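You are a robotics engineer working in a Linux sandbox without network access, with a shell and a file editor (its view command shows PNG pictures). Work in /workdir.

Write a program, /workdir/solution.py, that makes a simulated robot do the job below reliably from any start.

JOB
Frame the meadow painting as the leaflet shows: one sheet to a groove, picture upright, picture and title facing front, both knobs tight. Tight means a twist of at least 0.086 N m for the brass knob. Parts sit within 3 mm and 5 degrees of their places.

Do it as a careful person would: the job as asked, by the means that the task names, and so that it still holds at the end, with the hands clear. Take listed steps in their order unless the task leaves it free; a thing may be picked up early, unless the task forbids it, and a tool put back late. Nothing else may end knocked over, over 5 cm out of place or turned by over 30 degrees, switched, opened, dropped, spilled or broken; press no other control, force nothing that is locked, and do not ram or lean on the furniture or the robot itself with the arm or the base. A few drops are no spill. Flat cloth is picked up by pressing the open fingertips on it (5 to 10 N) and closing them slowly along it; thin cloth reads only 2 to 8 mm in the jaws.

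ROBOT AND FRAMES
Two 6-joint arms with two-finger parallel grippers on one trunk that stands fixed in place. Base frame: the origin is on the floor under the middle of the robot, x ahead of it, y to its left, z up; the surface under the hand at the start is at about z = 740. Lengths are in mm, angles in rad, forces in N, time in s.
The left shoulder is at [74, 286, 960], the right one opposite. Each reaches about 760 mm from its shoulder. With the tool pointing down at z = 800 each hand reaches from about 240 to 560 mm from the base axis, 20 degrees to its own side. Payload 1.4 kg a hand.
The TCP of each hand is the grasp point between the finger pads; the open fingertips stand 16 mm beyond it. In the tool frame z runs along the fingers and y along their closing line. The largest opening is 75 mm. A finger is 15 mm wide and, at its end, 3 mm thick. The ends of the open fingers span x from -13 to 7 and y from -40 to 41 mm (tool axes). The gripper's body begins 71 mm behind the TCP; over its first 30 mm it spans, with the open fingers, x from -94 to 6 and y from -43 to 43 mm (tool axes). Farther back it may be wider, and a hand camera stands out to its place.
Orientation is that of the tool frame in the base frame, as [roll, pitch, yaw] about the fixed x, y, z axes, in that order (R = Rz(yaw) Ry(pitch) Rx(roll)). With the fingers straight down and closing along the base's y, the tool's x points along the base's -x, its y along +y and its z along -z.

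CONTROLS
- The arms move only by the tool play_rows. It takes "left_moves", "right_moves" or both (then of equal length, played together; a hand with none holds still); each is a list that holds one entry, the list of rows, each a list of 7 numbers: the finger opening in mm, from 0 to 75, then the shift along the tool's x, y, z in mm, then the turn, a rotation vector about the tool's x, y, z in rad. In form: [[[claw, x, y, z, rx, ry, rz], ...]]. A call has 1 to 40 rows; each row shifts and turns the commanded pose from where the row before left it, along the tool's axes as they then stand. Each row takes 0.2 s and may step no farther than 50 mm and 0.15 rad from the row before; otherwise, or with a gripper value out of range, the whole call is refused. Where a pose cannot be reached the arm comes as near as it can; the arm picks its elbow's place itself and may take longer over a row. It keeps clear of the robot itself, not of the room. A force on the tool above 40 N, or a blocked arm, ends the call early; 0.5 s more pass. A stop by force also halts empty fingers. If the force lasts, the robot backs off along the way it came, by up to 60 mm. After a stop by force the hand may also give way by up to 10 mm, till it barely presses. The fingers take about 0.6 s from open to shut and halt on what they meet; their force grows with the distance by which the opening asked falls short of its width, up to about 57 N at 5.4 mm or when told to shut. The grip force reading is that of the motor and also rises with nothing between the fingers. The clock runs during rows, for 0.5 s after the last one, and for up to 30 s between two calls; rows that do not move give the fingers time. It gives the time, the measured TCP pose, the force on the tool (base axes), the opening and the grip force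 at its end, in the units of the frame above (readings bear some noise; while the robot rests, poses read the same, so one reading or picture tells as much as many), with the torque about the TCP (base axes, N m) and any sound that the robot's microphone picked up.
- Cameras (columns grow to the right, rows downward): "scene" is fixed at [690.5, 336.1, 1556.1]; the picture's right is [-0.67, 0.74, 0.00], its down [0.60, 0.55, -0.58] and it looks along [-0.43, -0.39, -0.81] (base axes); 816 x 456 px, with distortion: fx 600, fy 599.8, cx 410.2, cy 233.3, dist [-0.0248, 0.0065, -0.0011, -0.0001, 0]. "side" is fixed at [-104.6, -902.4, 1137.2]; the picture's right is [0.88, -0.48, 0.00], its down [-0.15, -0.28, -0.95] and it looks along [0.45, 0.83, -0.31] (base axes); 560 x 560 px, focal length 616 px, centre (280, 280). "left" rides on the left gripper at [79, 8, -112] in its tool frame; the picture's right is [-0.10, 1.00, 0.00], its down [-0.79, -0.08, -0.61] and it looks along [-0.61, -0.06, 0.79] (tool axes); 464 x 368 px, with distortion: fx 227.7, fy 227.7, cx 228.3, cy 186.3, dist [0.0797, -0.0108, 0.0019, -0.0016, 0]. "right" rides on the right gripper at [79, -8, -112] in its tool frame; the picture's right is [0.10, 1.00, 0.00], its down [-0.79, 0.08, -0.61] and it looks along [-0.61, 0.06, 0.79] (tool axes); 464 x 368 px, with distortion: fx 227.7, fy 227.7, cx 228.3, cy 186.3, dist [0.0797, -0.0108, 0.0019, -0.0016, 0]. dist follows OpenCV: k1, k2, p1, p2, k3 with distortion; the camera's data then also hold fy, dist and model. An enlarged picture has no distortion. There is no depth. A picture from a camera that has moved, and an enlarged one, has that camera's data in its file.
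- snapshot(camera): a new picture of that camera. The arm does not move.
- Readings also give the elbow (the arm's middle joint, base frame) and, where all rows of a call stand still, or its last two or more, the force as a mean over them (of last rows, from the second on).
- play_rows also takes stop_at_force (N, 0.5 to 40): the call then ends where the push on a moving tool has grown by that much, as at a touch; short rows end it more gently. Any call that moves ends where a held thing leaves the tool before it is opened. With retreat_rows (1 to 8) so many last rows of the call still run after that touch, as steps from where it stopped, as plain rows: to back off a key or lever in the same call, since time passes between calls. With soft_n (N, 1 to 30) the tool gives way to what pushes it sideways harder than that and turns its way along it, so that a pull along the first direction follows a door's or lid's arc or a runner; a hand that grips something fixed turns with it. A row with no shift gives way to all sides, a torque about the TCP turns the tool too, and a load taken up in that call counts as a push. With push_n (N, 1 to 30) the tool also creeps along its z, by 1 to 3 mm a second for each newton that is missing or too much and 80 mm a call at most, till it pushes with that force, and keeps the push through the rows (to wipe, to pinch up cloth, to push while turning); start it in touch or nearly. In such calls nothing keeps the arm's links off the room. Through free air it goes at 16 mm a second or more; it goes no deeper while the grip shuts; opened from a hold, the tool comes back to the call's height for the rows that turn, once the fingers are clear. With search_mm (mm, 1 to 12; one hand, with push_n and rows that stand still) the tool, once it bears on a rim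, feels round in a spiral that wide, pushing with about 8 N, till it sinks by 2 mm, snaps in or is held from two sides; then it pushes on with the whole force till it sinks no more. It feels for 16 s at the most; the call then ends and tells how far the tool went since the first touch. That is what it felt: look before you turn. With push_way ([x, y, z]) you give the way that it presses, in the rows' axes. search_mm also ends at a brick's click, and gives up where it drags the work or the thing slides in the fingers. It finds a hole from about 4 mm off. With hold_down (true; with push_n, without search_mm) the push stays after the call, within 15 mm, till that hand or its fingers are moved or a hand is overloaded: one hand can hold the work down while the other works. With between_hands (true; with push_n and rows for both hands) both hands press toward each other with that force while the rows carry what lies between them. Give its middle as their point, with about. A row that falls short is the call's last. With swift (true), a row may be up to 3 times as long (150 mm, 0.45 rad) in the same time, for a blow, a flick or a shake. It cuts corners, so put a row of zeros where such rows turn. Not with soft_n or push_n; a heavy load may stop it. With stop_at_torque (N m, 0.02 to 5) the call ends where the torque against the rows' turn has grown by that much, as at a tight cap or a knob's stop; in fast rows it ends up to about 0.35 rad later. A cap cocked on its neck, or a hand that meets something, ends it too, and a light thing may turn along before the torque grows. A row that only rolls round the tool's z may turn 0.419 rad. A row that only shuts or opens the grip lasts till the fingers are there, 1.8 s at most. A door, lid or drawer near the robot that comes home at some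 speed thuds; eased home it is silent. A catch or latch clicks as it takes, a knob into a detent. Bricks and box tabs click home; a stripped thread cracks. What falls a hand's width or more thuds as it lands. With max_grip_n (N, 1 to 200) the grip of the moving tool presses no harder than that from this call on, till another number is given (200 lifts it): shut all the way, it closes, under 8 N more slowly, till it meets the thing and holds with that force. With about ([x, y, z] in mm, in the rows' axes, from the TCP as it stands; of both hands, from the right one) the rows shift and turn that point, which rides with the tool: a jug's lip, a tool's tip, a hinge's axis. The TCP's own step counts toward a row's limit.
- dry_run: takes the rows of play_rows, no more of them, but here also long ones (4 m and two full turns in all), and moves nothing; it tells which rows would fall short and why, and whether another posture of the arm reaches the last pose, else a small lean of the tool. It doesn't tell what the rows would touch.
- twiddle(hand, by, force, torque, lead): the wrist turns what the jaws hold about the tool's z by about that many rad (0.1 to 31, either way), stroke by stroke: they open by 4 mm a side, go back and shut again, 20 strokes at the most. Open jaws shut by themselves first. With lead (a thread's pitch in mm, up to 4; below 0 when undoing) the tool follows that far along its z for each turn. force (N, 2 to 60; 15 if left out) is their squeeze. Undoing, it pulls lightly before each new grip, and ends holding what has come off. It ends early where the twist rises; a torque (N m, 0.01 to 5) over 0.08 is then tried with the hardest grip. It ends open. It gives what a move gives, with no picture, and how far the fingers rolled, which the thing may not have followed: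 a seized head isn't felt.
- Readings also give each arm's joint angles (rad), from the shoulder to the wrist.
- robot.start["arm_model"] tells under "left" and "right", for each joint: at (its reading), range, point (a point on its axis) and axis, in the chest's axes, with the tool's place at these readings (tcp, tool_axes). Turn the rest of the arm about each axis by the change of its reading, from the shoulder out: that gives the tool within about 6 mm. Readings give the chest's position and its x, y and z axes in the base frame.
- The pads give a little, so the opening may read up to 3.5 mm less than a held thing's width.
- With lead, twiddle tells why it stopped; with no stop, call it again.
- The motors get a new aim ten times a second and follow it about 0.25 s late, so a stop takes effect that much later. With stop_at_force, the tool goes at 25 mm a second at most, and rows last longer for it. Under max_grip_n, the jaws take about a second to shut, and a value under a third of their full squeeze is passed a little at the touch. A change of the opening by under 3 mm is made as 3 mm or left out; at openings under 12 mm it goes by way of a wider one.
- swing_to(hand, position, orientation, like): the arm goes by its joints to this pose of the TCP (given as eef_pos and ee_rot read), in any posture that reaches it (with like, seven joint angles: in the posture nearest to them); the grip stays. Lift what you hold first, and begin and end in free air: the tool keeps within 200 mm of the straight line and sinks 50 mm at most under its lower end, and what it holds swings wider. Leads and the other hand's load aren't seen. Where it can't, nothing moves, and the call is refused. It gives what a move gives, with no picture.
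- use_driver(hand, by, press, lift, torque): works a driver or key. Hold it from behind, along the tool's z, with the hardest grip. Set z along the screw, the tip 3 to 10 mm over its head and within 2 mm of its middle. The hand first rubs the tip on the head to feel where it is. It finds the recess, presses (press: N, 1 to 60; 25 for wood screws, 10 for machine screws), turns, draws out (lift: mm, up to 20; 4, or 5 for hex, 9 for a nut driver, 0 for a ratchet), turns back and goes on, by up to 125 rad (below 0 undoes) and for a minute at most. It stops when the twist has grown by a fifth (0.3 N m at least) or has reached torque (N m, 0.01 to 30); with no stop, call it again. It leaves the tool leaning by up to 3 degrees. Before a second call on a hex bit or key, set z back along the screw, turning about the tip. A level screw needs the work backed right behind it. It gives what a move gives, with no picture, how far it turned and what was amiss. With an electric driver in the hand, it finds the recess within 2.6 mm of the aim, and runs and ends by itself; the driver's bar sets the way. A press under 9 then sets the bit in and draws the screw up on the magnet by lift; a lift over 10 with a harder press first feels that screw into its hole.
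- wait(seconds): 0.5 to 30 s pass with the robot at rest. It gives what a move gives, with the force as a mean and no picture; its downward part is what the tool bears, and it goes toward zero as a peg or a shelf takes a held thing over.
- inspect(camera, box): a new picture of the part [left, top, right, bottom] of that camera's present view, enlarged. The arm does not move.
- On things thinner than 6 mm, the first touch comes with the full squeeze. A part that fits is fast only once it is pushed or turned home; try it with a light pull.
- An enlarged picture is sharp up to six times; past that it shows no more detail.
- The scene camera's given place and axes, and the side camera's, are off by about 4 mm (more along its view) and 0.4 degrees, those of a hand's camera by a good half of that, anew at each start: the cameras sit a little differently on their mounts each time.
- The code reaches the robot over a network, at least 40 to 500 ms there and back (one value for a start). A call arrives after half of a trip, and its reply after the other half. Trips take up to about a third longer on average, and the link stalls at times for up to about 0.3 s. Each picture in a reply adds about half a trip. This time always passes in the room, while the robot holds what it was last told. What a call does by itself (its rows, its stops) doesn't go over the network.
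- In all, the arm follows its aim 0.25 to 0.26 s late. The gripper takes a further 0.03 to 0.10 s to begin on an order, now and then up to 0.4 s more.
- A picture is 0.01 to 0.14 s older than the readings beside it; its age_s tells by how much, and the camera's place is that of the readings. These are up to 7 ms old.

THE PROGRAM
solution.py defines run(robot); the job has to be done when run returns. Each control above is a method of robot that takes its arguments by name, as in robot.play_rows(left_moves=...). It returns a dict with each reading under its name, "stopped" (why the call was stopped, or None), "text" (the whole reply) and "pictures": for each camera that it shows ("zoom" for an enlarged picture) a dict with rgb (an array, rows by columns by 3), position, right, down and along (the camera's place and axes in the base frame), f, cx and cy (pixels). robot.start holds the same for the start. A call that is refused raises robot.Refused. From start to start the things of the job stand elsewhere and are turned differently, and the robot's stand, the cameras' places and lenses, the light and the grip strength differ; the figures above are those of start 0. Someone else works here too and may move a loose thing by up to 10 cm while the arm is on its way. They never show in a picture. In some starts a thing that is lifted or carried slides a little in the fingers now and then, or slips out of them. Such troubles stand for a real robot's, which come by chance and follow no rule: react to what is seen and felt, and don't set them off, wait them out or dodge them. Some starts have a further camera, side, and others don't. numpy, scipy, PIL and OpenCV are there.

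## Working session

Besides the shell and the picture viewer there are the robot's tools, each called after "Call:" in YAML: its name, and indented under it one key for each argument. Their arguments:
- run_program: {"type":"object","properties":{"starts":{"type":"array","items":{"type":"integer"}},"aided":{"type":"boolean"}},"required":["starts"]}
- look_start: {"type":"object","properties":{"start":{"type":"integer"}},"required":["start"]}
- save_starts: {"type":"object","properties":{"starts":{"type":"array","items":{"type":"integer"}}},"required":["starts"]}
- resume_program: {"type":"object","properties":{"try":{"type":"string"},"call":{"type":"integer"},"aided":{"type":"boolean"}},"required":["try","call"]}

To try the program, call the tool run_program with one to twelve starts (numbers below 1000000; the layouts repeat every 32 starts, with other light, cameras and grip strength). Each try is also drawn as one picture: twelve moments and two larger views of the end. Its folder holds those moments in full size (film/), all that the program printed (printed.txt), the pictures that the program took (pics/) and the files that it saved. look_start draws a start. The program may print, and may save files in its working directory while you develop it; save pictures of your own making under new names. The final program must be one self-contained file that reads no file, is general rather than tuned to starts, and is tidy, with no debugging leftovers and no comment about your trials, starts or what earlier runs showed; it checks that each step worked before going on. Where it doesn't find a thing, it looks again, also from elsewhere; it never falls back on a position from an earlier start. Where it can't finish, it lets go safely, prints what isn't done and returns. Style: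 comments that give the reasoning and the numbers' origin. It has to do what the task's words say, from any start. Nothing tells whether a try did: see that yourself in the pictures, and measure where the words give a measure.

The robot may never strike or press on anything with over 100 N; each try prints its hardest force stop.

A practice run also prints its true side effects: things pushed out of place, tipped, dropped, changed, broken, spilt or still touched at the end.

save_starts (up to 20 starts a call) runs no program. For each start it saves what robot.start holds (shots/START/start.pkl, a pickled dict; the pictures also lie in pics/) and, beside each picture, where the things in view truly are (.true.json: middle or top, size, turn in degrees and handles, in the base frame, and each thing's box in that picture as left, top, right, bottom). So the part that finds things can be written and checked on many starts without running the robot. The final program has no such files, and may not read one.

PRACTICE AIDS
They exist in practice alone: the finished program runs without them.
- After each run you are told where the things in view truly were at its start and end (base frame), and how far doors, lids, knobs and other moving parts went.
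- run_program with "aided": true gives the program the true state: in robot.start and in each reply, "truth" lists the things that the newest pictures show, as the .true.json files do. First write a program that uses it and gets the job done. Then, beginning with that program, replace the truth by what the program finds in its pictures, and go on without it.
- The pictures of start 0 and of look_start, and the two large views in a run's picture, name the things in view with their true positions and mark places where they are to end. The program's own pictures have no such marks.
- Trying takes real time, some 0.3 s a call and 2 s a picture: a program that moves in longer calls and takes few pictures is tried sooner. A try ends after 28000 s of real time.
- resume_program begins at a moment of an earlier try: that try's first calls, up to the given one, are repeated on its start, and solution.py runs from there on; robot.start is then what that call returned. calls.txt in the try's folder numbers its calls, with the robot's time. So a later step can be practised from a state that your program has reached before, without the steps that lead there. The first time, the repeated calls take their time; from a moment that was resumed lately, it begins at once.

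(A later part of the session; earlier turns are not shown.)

View /workdir/runs/040_start5/film.png

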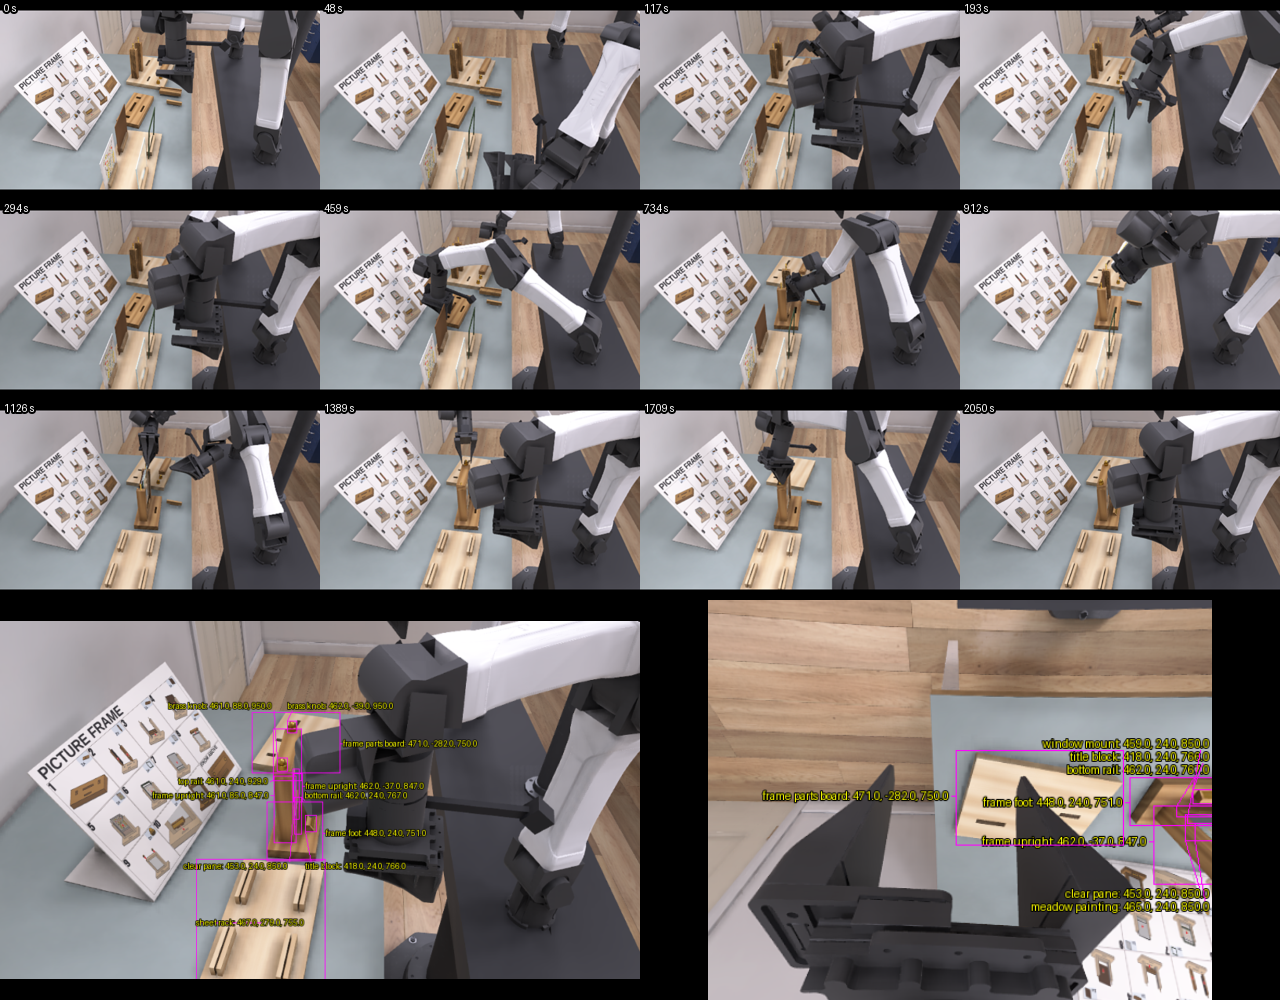

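```bash
cd /workdir; . dev/env; for s in 0 3 5 6 8 9; do ls runs/040_start$s/L*.jpg | tail -1; done; ls runs/040_start5 | grep -v '^L' | tr '\n' ' '; ls runs/040_start5/pics | tail -5; cat dev/ml.py; cat dev/tr.sh; dev/tr.sh 040 0 "STATE second upright call 211" 75 190
```

```text
runs/040_start0/L112.jpg
runs/040_start3/L103.jpg
runs/040_start5/L098.jpg
runs/040_start6/L093.jpg
runs/040_start8/L101.jpg
runs/040_start9/L104.jpg
calls.txt film film.png pics printed.txt solution.py state_187.pkl state_216.pkl state_257.pkl state_337.pkl state_386.pkl state_451.pkl state_493.pkl state_537.pkl state_571.pkl state_725.pkl state_885.pkl trace.txt 978_zoom.png
979_zoom.json
979_zoom.png
980_zoom.json
980_zoom.png
import sys,glob
from PIL import Image
# ml.py out_width RUN:START:Lnum ...
w=int(sys.argv[1]);ims=[]
for a in sys.argv[2:]:
    r,s,n=a.split(':');d=sorted(glob.glob(f'/workdir/runs/*{r}_start{s}'))[-1]
    im=Image.open(f'{d}/L{int(n):03d}.jpg' if n.isdigit() else sorted(glob.glob(f"{d}/{n}*"))[0]).convert('RGB');k=w/1392 if n.isdigit() else w/im.width
    ims.append(im.resize((int(im.width*k),int(im.height*k)),Image.LANCZOS))
rows=[[]]
for i in ims:
    if sum(x.width for x in rows[-1])+i.width>max(w,1400): rows.append([])
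    rows[-1].append(i)
W=Image.new('RGB',(max(sum(x.width for x in r) for r in rows),sum(max(x.height for x in r) for r in rows)));y=0
for r in rows:
    x=0
    for i in r: W.paste(i,(x,y));x+=i.width
    y+=max(i.height for i in r)
W.save('/workdir/m0.png')
#!/bin/bash
# tr.sh RUN START from-pattern nlines [width]
f=$(ls -d /workdir/runs/*$1_start$2|tail -1)/trace.txt
awk -v p="$3" '$0~p{f=1} f' $f | grep -v "^  sight" | head -${4:-40} | cut -c1-${5:-210}
STATE second upright call 211 cpu117
take right second upright tool[0 7 148 122 122 -11] c211
  L018 ri u2:147/0.98 board:72/1.00 top:131/0.99 u2[0 0.1 0 0 -0.1 0]
  settle 1.50 [-0.7 -0.5 -0.4] trim [0 0 0] c215
  settle 1.00 [-0.1 -0.1 -0.6] trim [-0.4 -0.6 -1.2] c217
  width 31.50 of 32.00 56.30 [0.1 0 -0.4 0 0 0]
fit_part right second upright c219
  L019 ri+sc+si u2:293/0.76 foot:802/0.96 u1:266/0.88 u2[9.8 64.7 1.7 25.6 -3.7 -0.6] foot[0.1 -0.1 0 0 0 0.1]
  nopath left [44.8 25.0]
  L020 ri+sc+si+le u2:76/0.15 foot:973/0.88 u1:269/0.89 u2[2.0 -0.9 -0.4 -0.1 -0.6 0] foot[1.1 0.5 0 0 0 0.1]
TROUBLE Trouble: the second upright is not where it should be. c226
withdraw left c226
retreat left c226
withdraw right c227
retreat right c227
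STATE second upright call 228 cpu145
fit_part right second upright c228
  L021 ri+le+sc+si u2:83/0.16 foot:889/0.88 u1:294/0.98 u2[1.3 0.7 2.4 0.6 -0.3 0] foot[1.0 0.4 0 0 0 0.1]
  L022 ri+le+sc+si+le u2:331/0.49 foot:1144/0.96 u1:294/0.98 u2[1.6 61.2 -16.8 20.9 0.1 -0.6] foot[0.2 0.2 0 0 0 0.2]
  L023 ri+le+sc+si+le+le u2:285/0.42 foot:1229/0.93 u1:293/0.98 u2[2.2 57.7 -2.9 21.8 -0.4 -0.2] foot[0.5 0.9 0 0 0 0.2]
TROUBLE Trouble: the second upright is not where it should be. c237
withdraw left c237
retreat left c237
withdraw right c238
retreat right c238
STATE second upright call 239 cpu154
fit_part right second upright c239
park left c239
  nopath left [21.6 35.1]
  L024 ri+le+sc+si u2:88/0.19 foot:774/0.83 u1:291/0.97 u2[1.0 -4.3 0.6 -1.4 -0.3 0] foot[0.8 0.1 0 0 0 0.1]
  L025 ri+le+sc+si+le u2:198/0.29 foot:1009/0.96 u1:294/0.98 u2[1.3 62.3 -16.8 22.9 0.2 0.3] foot[0.6 0.6 0 0 0 0.2]
  L026 ri+le+sc+si+le+le u2:550/0.73 foot:1147/0.96 u1:295/0.98 u2[10.6 72.9 -8.8 26.7 -3.9 -1.0] foot[-0.1 0.5 0 0 0 0.1]
    at u2 [16.1 70.7 20 27.4 -5.1 -0.8] err[1.1 2.4 2.0] tilt28/27 c248
insert right second upright  c248
  settle 0.70 [0 1.3 0.6] trim [3.5 0 0.5] c253
  L027 le+sc+si u2:389/0.83 foot:749/0.95 u1:246/0.96 u2[-1.3 21.4 -1.0 7.2 0.4 -0.3] foot[0.1 0.2 0 0 0 0]
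  L028 le+sc+si+le u2:513/0.86 foot:964/0.95 u1:246/0.96 u2[-1.5 20.8 -1.0 7.1 0.5 -0.3] foot[0.3 0.7 0 0 0 0]
    at u2 [-1.3 23.4 17.4 7.5 0 -0.2] err[0.6 -1.1 0.6] tilt7/8 c258
  settle 0.70 [-1.9 -0.6 -0.9] trim [2.8 3.3 3.5] c263
  L029 le+sc+si u2:362/0.91 foot:835/0.96 u1:256/0.97 u2[-0.4 2.5 0.3 0.6 0.1 0] foot[-0.1 0.4 0 0 0 0]
    at u2 [-3.0 2.7 20.4 1.0 -0.2 -0.2] err[0.4 -1.0 0] tilt1/1 c266
  settle 0.70 [-0.1 -0.4 0.7] trim [1.4 3.8 2.3] c271
  L030 le+sc+si u2:363/0.92 foot:836/0.96 u1:251/0.97 u2[0 0 -0.2 0 0 0] foot[0 -0.1 0 0 0 0]
    at u2 [-0.4 -0.7 18.0 0.7 -0.4 -0.4] err[1.1 -1.2 0.5] tilt1/1 c274
  above 10.09
  above 10.09
  above 10.09
  above 10.09
  above -0.23
  above -0.23
  above -0.23
let_go right second upright foot 14 c277
  L031 sc+ri+le+si u2:653/0.92 foot:532/1.00 u1:376/0.97 u2[-0.2 0 0.4 0 0 -0.4] foot[0.4 0 0 0 0 0]
    sits u2 [-0.2 0 0.4 0 0 -0.4] err[1.2 -0.9 0.9] tilt0/0 c283
STATE bottom rail call 283 cpu188
take right bottom rail tool[0 -6 24 -110 110 30] c283
  L032 ri bottom:182/0.91 bottom[0 -1.7 0.5 -0.2 -0.3 0.1]
  settle 1.50 [-0.3 0.4 -1.6] trim [0 0 0] c287
  settle 1.00 [-0.5 -0.2 -1.1] trim [-0.3 0.4 -3.1] c290
  width 31.20 of 32.00 57.20 [0.7 0 0.3 0 0.1 0]
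fit_part right bottom rail c292
park left c292
  L033 ri+sc+si+le bottom:617/0.83 foot:779/0.97 u1:568/0.97 u2:505/0.98 bottom[0 1.9 0.3 -0.1 0.1 0.3] foot[-0.7 -0.9 0 0 0 -0.1]
    at bottom [-50 -1.1 53.9 -0.3 -37.4 0] err[0 0.4 0.9] tilt37/37 c299
thread right bottom rail   100.60 c299
  settle 0.70 [-0.2 -0.2 -1.0] trim [2.7 1.1 2.6] c304
  L034 ri+le+sc+si bottom:628/0.83 foot:750/0.92 u1:541/0.97 u2:520/0.97 bottom[-0.1 0.1 0 0 0.1 0] foot[0 -1.2 0 0 0 0]
    at bottom [-37.4 3.6 56.4 1.8 -37.5 4.9] err[0.5 0 0.3] tilt38/37 c308
  settle 0.70 [0.3 0.2 -0.3] trim [2.7 1.1 2.6] c309
  L035 ri+le+sc+si bottom:620/0.83 foot:747/0.92 u1:551/0.98 u2:498/0.95 bottom[0 0 -0.1 0 0.1 0] foot[-0.2 0 0 0 0 0]
    at bottom [-37.3 0.9 55.8 1.7 -37.3 4.9] err[-0.3 0.3 0.8] tilt37/37 c313
  lag -0.49 [0.5 0.3 0.9] [-1.1, -0.3, 0.1]
  settle 0.70 [-0.2 -0.1 0.2] trim [2.7 1.1 2.6] c315
  L036 ri+le+sc+si bottom:603/0.87 foot:730/0.97 u1:547/0.90 u2:447/0.95 bottom[0 -0.1 0.1 0 0 0] foot[0 -0.1 0 0 0 0]
    at bottom [-26.8 -2.7 55.4 1.6 -37.4 4.9] err[0.3 -0.1 0.4] tilt37/37 c319
```

```bash
cd /workdir; . dev/env; python dev/ml.py 1392 040:0:19 040:0:27; sed -n 216,224p runs/040_start0/calls.txt | cut -c1-260; sed -n 1,175p dev/src/f_bench.py
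```

```text
216 497.1 s play_rows
217 498.3 s play_rows
218 500.1 s play_rows
219 502.5 s play_rows
220 510.1 s play_rows
221 510.2 s inspect
222 510.4 s inspect
223 510.6 s inspect
224 544.7 s play_rows


# ---------------------------------------------------------------------------
# What is known of the bench, and planning on it
# ---------------------------------------------------------------------------

BACK_OFF = 32.0  # the hand comes to a part, and leaves it, by this far along its fingers
LIFT = 32.0  # enough to draw any part out of its slot
GOOD = 0.45  # an ease from which on a move has all the room that it needs
BEADS = {name: shape.beads() for name, shape in SHAPES.items()}


class Trouble(Exception):
    """A step did not go as planned."""


class Bench:
    """Each thing's pose is kept in the frame of its holder: the table (None), another thing or a hand."""

    def __init__(self, start):
        self.arms = {hand: Arm(start, hand) for hand in HANDS}
        self.poses, self.holder = {"slab": np.eye(4)}, {"slab": None}
        self.lost = set(SHAPES) - {"slab", *STORED}  # the things that are not yet, or no longer, known to be at their poses
        self.random = np.random.default_rng(0)

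    @property
    def margin(self):
        """The distance to keep from everything on the way: enough to pass over a part that lies somewhere unknown."""
        return 35.0 if self.lost else 12.0

    def known(self):
        """The things that have a pose and are not in a hand."""
        return [name for name in self.holder if self.chain(name)[0] in self.holder]

    def chain(self, name):
        return [] if name is None else self.chain(self.holder.get(name)) + [name]

    def pose(self, name):
        first, *rest = self.chain(name)
        return (self.arms[first].pose() if first in HANDS else self.poses[first]) @ place(self.poses, rest)

    def put(self, name, pose, holder=None):
        self.poses[name], self.holder[name] = rigid(pose), holder

    def things(self, holder):
        return [name for name in self.holder if self.holder[name] == holder]

    def other(self, arm):
        return self.arms[HANDS[arm.hand == HANDS[0]]]

    # Keeping clear -----------------------------------------------------------

    def tool_balls(self, arm):
        """The balls of the hand and of what it holds."""
        balls = [hand_balls(arm.opening)]
        for name in self.things(arm.hand):
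            balls.append(np.c_[carry(self.poses[name], BEADS[name]), np.zeros(len(BEADS[name]))])
        return np.concatenate(balls)

    def company(self, arm, postures=None):
        """The balls of an arm as it stands and will soon stand, or at these postures, for the other arm to keep off."""
        middles, radii = arm.balls(np.array([arm.joints, *arm.ahead]) if postures is None else postures, self.tool_balls(arm))
        return middles.reshape(-1, 3), np.tile(radii, len(middles))

    def clearance(self, arm, joints, tool_balls, ignore=(), company=None):
        """For each posture, the least distance from the things, from the arm's own links and from the company."""
        if len(joints) > 150:  # in portions, to spare memory
            return np.concatenate([self.clearance(arm, part, tool_balls, ignore, company)
                                   for part in np.array_split(joints, len(joints) // 100 + 1)])
        middles, radii = arm.balls(joints, tool_balls)
        outer, tool = slice(6, None), slice(len(arm.limbs), None)  # the first six balls stay high above the bench
        gaps = [SURROUNDINGS.gap(middles[:, outer]) - radii[outer]]
        for name in self.known():
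            if name not in ignore:
                gaps.append(SHAPES[name].gap(carry(inv(self.pose(name)), middles[:, outer])) - radii[outer])
        gaps += [np.linalg.norm(middles[:, tool] - middles[:, k, None], axis=2) - radii[tool] - radii[k] for k in range(6)]
        if company is not None:
            gaps.append(between(middles, *company) - radii)
        return np.min([gap.min(axis=1) for gap in gaps], axis=0)

    def path(self, arm, goal):
        """Postures from the present one to the goal, with free straight ways between them: a lazy road map."""
        balls, company = self.tool_balls(arm), self.company(self.other(arm))
        ends = np.array([arm.joints, goal])
        tight = self.clearance(arm, ends, balls, company=company)
        if not tight[1] > -1:
            return None

        def free(a, b):
            way = np.linspace(a, b, int(np.linalg.norm((a - b) * LEVERS) / 10) + 3)
            # At its ends the way is closer to things than the margin, and has to draw away from them.
            need = np.minimum((tight - 1.5 + 0.12 * cdist(way * LEVERS, ends * LEVERS)).min(axis=1), self.margin)
            return all((self.clearance(arm, way[k::3], balls, company=company) > need[k::3]).all() for k in (1, 0, 2))

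        if free(*ends):
            return ends
        for count in (150, 400, 1000):
            nodes = np.r_[ends, self.stops(arm, ends, count)]
            nodes = nodes[np.r_[True, True, self.clearance(arm, nodes[2:], balls, company=company) > self.margin]]
            # The power makes short, likely free edges cheaper than long ones.
            lengths, known = cdist(nodes * LEVERS, nodes * LEVERS) ** 1.4, set()
            for _ in range(count):
                before = dijkstra(lengths, indices=0, return_predecessors=True)[1]
                if before[1] < 0:
                    break
                route = [1]
                while route[0] != 0:
                    route.insert(0, before[route[0]])
                for a, b in zip(route, route[1:]):
                    if (a, b) not in known and not free(nodes[a], nodes[b]):
                        lengths[a, b] = lengths[b, a] = 0
                        break
                    known.add((a, b))
                else:
                    for k in range(len(route) - 2, 0, -1):
                        if free(nodes[route[k - 1]], nodes[route[k + 1]]):
                            del route[k]
                    return nodes[route]
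        return None

    def stops(self, arm, ends, count):
        """Postures to pass through: some above and beside the ends, some scattered about the line between them."""
        near = frame(np.tile(np.eye(3), (count, 1, 1)), self.random.normal((0, 0, 50), 40, (count, 3)))
        near = arm.solve(near @ arm.pose(ends)[self.random.integers(2, size=count)])
        wide = ends[0] + self.random.random((2 * count, 1)) * (ends[1] - ends[0])
        wide += self.random.normal(0, 0.45, wide.shape) * self.random.random((2 * count, 1))
        stops = np.r_[near[:count // 3], wide]
        return stops[arm.room(stops) > 0.05][:count]

    # Choosing holds ----------------------------------------------------------

    def ease(self, arm, name, way, grasps):
        """How well each grasp does for a part that goes this way: 1 with room to spare, below 0 not at all.

        At the way's last pose the hand also has to come or leave along its fingers.
        """
        steps = [pose @ grasps.tools for pose in way]
        steps += [steps[-1] @ shift(z=-BACK_OFF * part) for part in (0.5, 1)]
        joints = arm.solve(np.concatenate(steps)).reshape(len(steps), -1, 6)
        ease = np.minimum(arm.room(joints).min(axis=0) / 0.2 - 0.15, 1)
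        for width in np.unique(grasps.widths[ease > 0]):
            pick = (ease > 0) & (grasps.widths == width)
            gap = self.clearance(arm, joints[:, pick].reshape(-1, 6), hand_balls(open_width(name, width)), [name])
            # Fingertips come within two or three millimetres of a top or a neighbour in most holds.
            ease[pick] = np.minimum(ease[pick], 0.5 + gap.reshape(len(steps), -1).min(axis=0) / 2)
        return ease

    def taking(self, arm, name, pose=None, grasps=None):
        pose = self.pose(name) if pose is None else pose
        return self.ease(arm, name, [shift(z=LIFT) @ pose, pose], grasps or GRASPS[name])

    def fitting(self, arm, name, grasps=None):
        """Ease of each grasp (columns) for putting the part in its place by each of its ways (rows)."""
        grasps = grasps or GRASPS[name]
        return np.array([np.where(grasps.fits, self.ease(arm, name, self.pose("foot") @ way, grasps), -1) for way in ways(name)])

    def stroke(self, name):
        """The longest clockwise turn of a knob on its stud: its length in degrees, the arm, the grasp at its start."""
        best, seat = (0, None, None), self.pose("foot") @ SEATS[name]
        for arm, hold in itertools.product(self.arms.values(), STROKE_HOLDS):
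            turned = Grasps(frame(rot(np.arange(0, -360, -10)[:, None] * DEG * Z)) @ hold.tools, *np.tile([hold.widths, [0], [1]], 36))
            free = self.ease(arm, name, [shift(z=THREAD) @ seat, shift(z=1.5) @ seat], turned) > 0.3
            joints = arm.solve(seat @ turned.tools)
            linked = free & np.roll(free, -1) & (np.abs(joints - np.roll(joints, -1, axis=0)).max(axis=1) < 0.5)
            runs = [np.argmin(np.r_[np.roll(linked, -k), False]) for k in range(36)]
            # The holds come with the most upright first; past half a turn, a longer stroke is no reason to lean more.
            best = max(best, (min(10 * max(runs), 180), arm, turned[np.argmax(runs)]), key=lambda plan: plan[0])
        return best

    def best_hold(self, name, pose=None):
        """Ease, arm and grasp with which one hand takes the part and puts it in its place."""
        return self.choose(GRASPS[name], {arm: np.minimum(self.taking(arm, name, pose), self.fitting(arm, name).max(axis=0))
                                          for arm in self.arms.values()})

    def choose(self, grasps, eases):Traceback (most recent call last):
  File "/workdir/dev/ml.py", line 13, in <module>
    W=Image.new('RGB',(max(sum(x.width for x in r) for r in rows),sum(max(x.height for x in r) for r in rows)));y=0
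                                                                  ~~~^^^^^^^^^^^^^^^^^^^^^^^^^^^^^^^^^^^^^^^^
  File "/workdir/dev/ml.py", line 13, in <genexpr>
    W=Image.new('RGB',(max(sum(x.width for x in r) for r in rows),sum(max(x.height for x in r) for r in rows)));y=0
                                                                      ~~~^^^^^^^^^^^^^^^^^^^^^
ValueError: max() iterable argument is empty
```

View /workdir/m0.png

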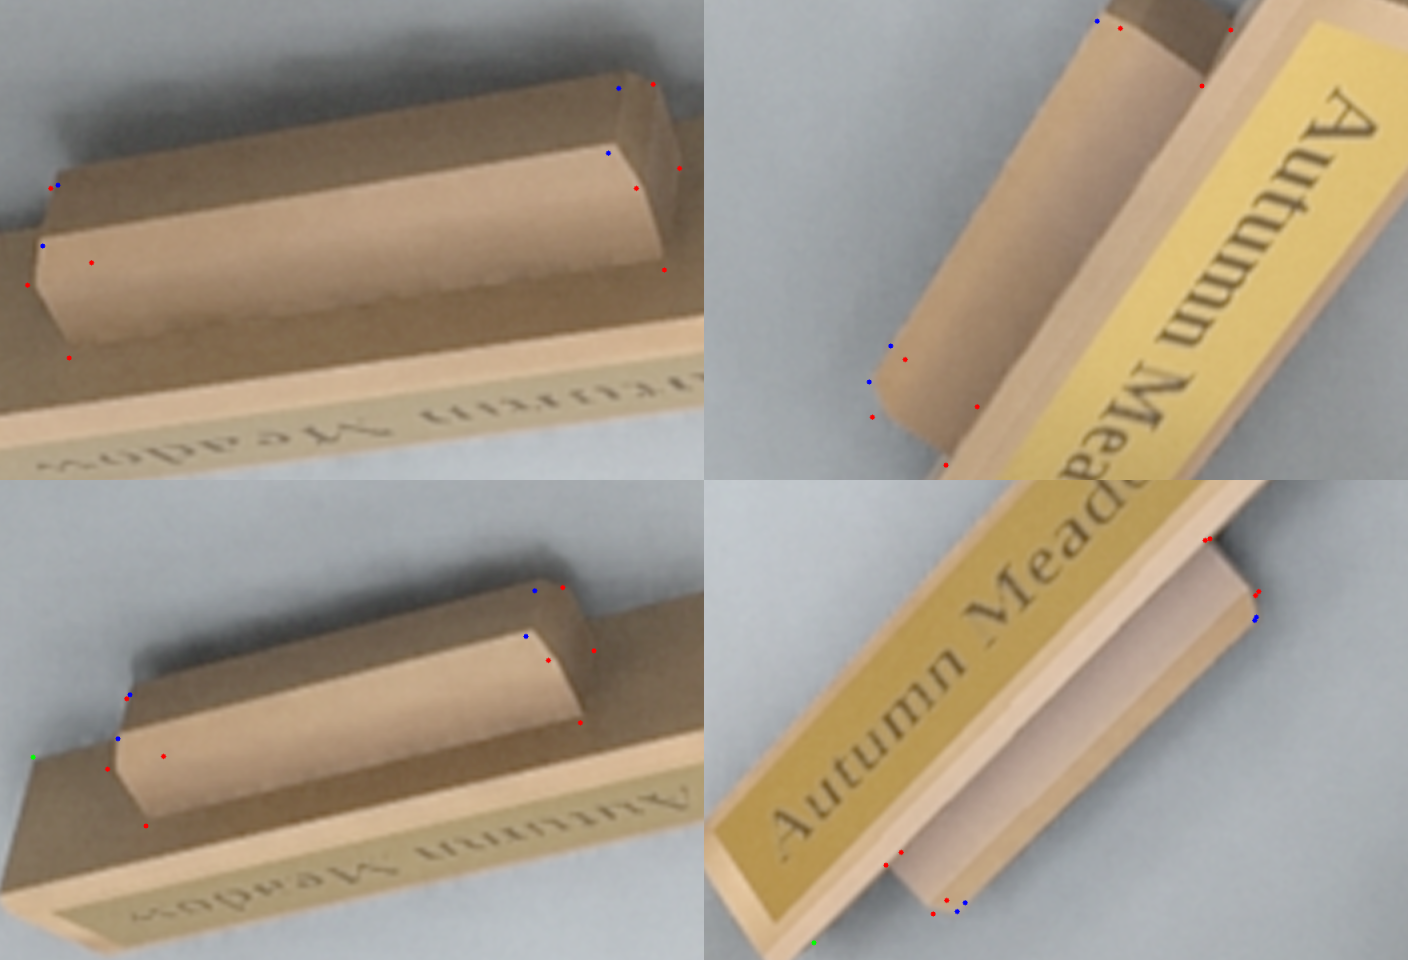

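```bash
cd /workdir; . dev/env; sed -i 's/if sum(x.width for x in rows\[-1\])+i.width>max(w,1400): rows.append/if rows[-1] and sum(x.width for x in rows[-1])+i.width>max(w,1400): rows.append/' dev/ml.py; python dev/ml.py 900 040:0:19 040:0:26 040:0:27; sed -n 175,320p dev/src/f_bench.py
```

```text
    def choose(self, grasps, eases):
        arm = max(eases, key=lambda arm: merit(eases[arm], grasps).max())
        best = merit(eases[arm], grasps).argmax()
        return eases[arm][best], arm, grasps[best]

    def meeting(self, name, giver, holds, eases, relay=False):
        """Plan a hand-over from one of these holds: its ease, the hold, the other hand's grasp, the part's pose.

        In a relay the other hand only keeps the part till the first one takes it back with a better grasp.
        """
        taker, grasps, best = self.other(giver), (RELAYS if relay else GRASPS)[name], (-1, None, None, None)
        fitting = np.full(len(grasps.tools), self.fitting(giver, name).max()) if relay else self.fitting(taker, name).max(axis=0)
        # The best pairs are much alike; some chance in the order brings different ones to the fore.
        pairs = np.add.outer(merit(eases, holds), merit(fitting, grasps))
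        pairs += self.random.normal(0, 0.04, pairs.shape)
        order = zip(*np.unravel_index(np.argsort(-pairs, axis=None), pairs.shape))
        gap = 4 if self.holder[name] in HANDS else 8  # till the part is in the hand, its hold may still come out otherwise
        apart_enough = ((a, b) for a, b in order if min(eases[a], fitting[b]) > 0 and hands_gap(name, holds[a], grasps[b]) > gap)
        for a, b in itertools.islice(apart_enough, 30):
            if min(eases[a], fitting[b]) > best[0]:
                ease, pose = self.mid_air(name, giver, holds[a], grasps[b])
                best = max(best, (min(ease, eases[a], fitting[b]), holds[a], grasps[b], pose), key=lambda plan: plan[0])
            if best[0] > GOOD:
                break
        return best

    def mid_air(self, name, giver, hold, grasp, count=2000):
        """Ease and pose of a place for the part, between the arms and above the things, where both holds are in reach."""
        taker, middle = self.other(giver), (hold.tools[0, :3, 3] + grasp.tools[0, :3, 3]) / 2
        low, high = (270, -130, 960), (450, 130, 1130)
        turns, spots = Rotation.random(count, random_state=self.random).as_matrix(), self.random.uniform(low, high, (count, 3))
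        for scatter in (0.25, 0.12, None):
            poses = frame(turns, spots - turns @ middle)
            joints = [np.array([arm.solve(poses @ held.tools[0] @ shift(z=-back)) for back in (0, BACK_OFF)])
                      for arm, held in ((giver, hold), (taker, grasp))]
            room = np.minimum(giver.room(joints[0]), taker.room(joints[1])).min(axis=0)
            if scatter is None or np.sort(room)[-15] > 0.2:
                break
            best = np.repeat(np.argsort(-room)[:40], count // 40)
            turns = rot(self.random.normal(0, scatter, (count, 3))) @ turns[best]
            spots = np.clip(spots[best] + self.random.normal(0, 150 * scatter, (count, 3)), low, high)
        beads = np.c_[carry(inv(hold.tools[0]), BEADS[name]), np.zeros(len(BEADS[name]))]
        wide = [hand_balls(open_width(name, held.widths[0])) for held in (hold, grasp)]
        for k in np.argsort(-room)[np.arange(25) ** 2 // 3 + np.arange(25)]:
            if room[k] < 0.05:
                break
            limbs, radii = giver.balls(joints[0][:1, k], wide[0][:0])
            theirs, sizes = taker.balls(joints[1][:1, k], wide[1][:0])
            gaps = [self.clearance(giver, joints[0][:, k], np.r_[wide[0], beads], [name], (theirs[0], sizes)),
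                    self.clearance(taker, joints[1][:, k], wide[1], [name], (limbs[0], radii))]
            if np.min(gaps) > 20:
                return room[k] / 0.2 - 0.15, poses[k]
        return -1, None

    def stopover(self, name, arm, holds, eases):
        """Plan to stand the part somewhere so that it can be taken anew: ease, the hold, the part's pose."""
        known = [carry(self.pose(base), SHAPES[base].corners)[:, :2] for base in ("foot", "board", "rack")]
        # Only the table round these three is known to be there.
        rim, best, later = ConvexHull(np.concatenate(known)).equations, (-1, None, None), self.finished(name)
        spots = self.random.uniform(self.pose("foot")[:2, 3] - 400, self.pose("foot")[:2, 3] + 400, (1200, 2))
        spots = [(x, y, TABLE_Z) for x, y in spots[(spots @ rim[:, :2].T + rim[:, 2]).max(axis=1) < 35]]
        spots += [tuple(spot) for spot in carry(self.pose("board"), BOARD_SPOTS)] * 10
        for spot, stand in zip(self.random.permutation(spots), itertools.cycle(stands(name))):
            pose = level(*spot, self.random.uniform(-180, 180)) @ stand
            beads = carry(shift(z=12) @ pose, BEADS[name])
            if min(SHAPES[thing].gap(carry(inv(self.pose(thing)), beads)).min() for thing in self.known() if thing != name) < 10:
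                continue
            setting = np.minimum(eases, self.taking(arm, name, pose, holds))
            pick = merit(setting, holds).argmax()
            if setting[pick] > max(best[0], 0):
                best = max(best, (min(setting[pick], later.best_hold(name, pose)[0]), holds[pick], pose), key=lambda plan: plan[0])
                if best[0] > GOOD:
                    break
        return best

    def finished(self, name):
        """The bench as it will be when it is this part's turn."""
        later = copy.copy(self)
        later.poses, later.holder = dict(self.poses), dict(self.holder)
        for part in itertools.takewhile(name.__ne__, SEATS):
            later.put(part, SEATS[part], "foot")
        return later

    def changes(self, name, relay=True):
        """The planners for a change of grip, plainest first, each with the ease from which on it is not needed."""
        found = [(self.meeting, GOOD)] * (name not in SMALL) + [(self.stopover, GOOD)] * (name not in TALL)
        return found + [(functools.partial(self.meeting, relay=True), GOOD * (name in TALL))] * (relay and name in RELAYS)

    def first_hold(self, name):
        """Ease, arm and grasp to take a part with: straight to its place if that is easy, else by way of a change of grip."""
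        plans = [self.best_hold(name)]
        taking = {arm: self.taking(arm, name) for arm in self.arms.values()}
        for change, enough in self.changes(name):
            for arm in sorted(taking, key=lambda arm: -taking[arm].max()):
                if max(plan[0] for plan in plans) < enough and taking[arm].max() > 0:
                    ease, hold = change(name, arm, GRASPS[name], taking[arm])[:2]
                    # A change of grip is a risk of its own.
                    plans.append((ease - 0.15 * (ease < GOOD), arm, hold))
        return max(plans, key=lambda plan: plan[0])

    # Choosing where to look from ---------------------------------------------

    def lookouts(self, arm, target, distances, count=5000):
        """Free postures, with the camera's pose, at which the target shows above the fingers in the picture."""
        draw = self.random.uniform
        up, around = np.arcsin(draw(0.3, 1, count)), draw(0, 2 * np.pi, count)
        sight = -np.c_[np.cos(up) * np.cos(around), np.cos(up) * np.sin(around), np.sin(up)]
        ray = unit(np.c_[draw(-0.3, 0.3, count), draw(-0.45, -0.25, count), np.ones(count)])
        onto = unit(np.cross(ray, sight)) * np.arccos((ray * sight).sum(axis=1))[:, None]
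        eyes = target - sight * draw(*distances, (count, 1))
        cameras = frame(rot(sight * draw(-np.pi, np.pi, (count, 1))) @ rot(onto), eyes)
        joints = arm.solve(cameras @ inv(arm.camera()))
        keep = arm.room(joints) > 0.08
        gaps = self.clearance(arm, joints[keep], self.tool_balls(arm), company=self.company(self.other(arm)))
        keep[keep] = gaps > self.margin + 8
        return joints[keep], cameras[keep]


def between(points, middles, radii):
    """Distance of each point from the nearest of these balls."""
    gaps = np.full(points.shape[:-1], np.inf)
    for size in np.unique(np.ceil(radii / 3)):
        pick = np.ceil(radii / 3) == size
        gaps = np.minimum(gaps, cKDTree(middles[pick]).query(points, distance_upper_bound=200)[0] - radii[pick].max())
    return gaps


def merit(eases, grasps):
    return np.minimum(eases, 0.7) - 0.12 * grasps.costs - 10 * (eases <= 0)


def hands_gap(name, hold, grasp):
    """Distance between two hands on one part, also while one of them comes or leaves with its fingers open."""
    balls = [hand_balls(open_width(name, held.widths[0])) for held in (hold, grasp)]
    gaps = []
    for backs in ((0, 0), (0, BACK_OFF), (BACK_OFF, 0)):
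        a, b = (carry(held.tools[0] @ shift(z=-back), its[:, :3]) for held, back, its in zip((hold, grasp), backs, balls))
        gaps.append((cdist(a, b) - balls[0][:, 3:] - balls[1][:, 3]).min())
        if gaps[-1] < 0:
            break
    return min(gaps)
```

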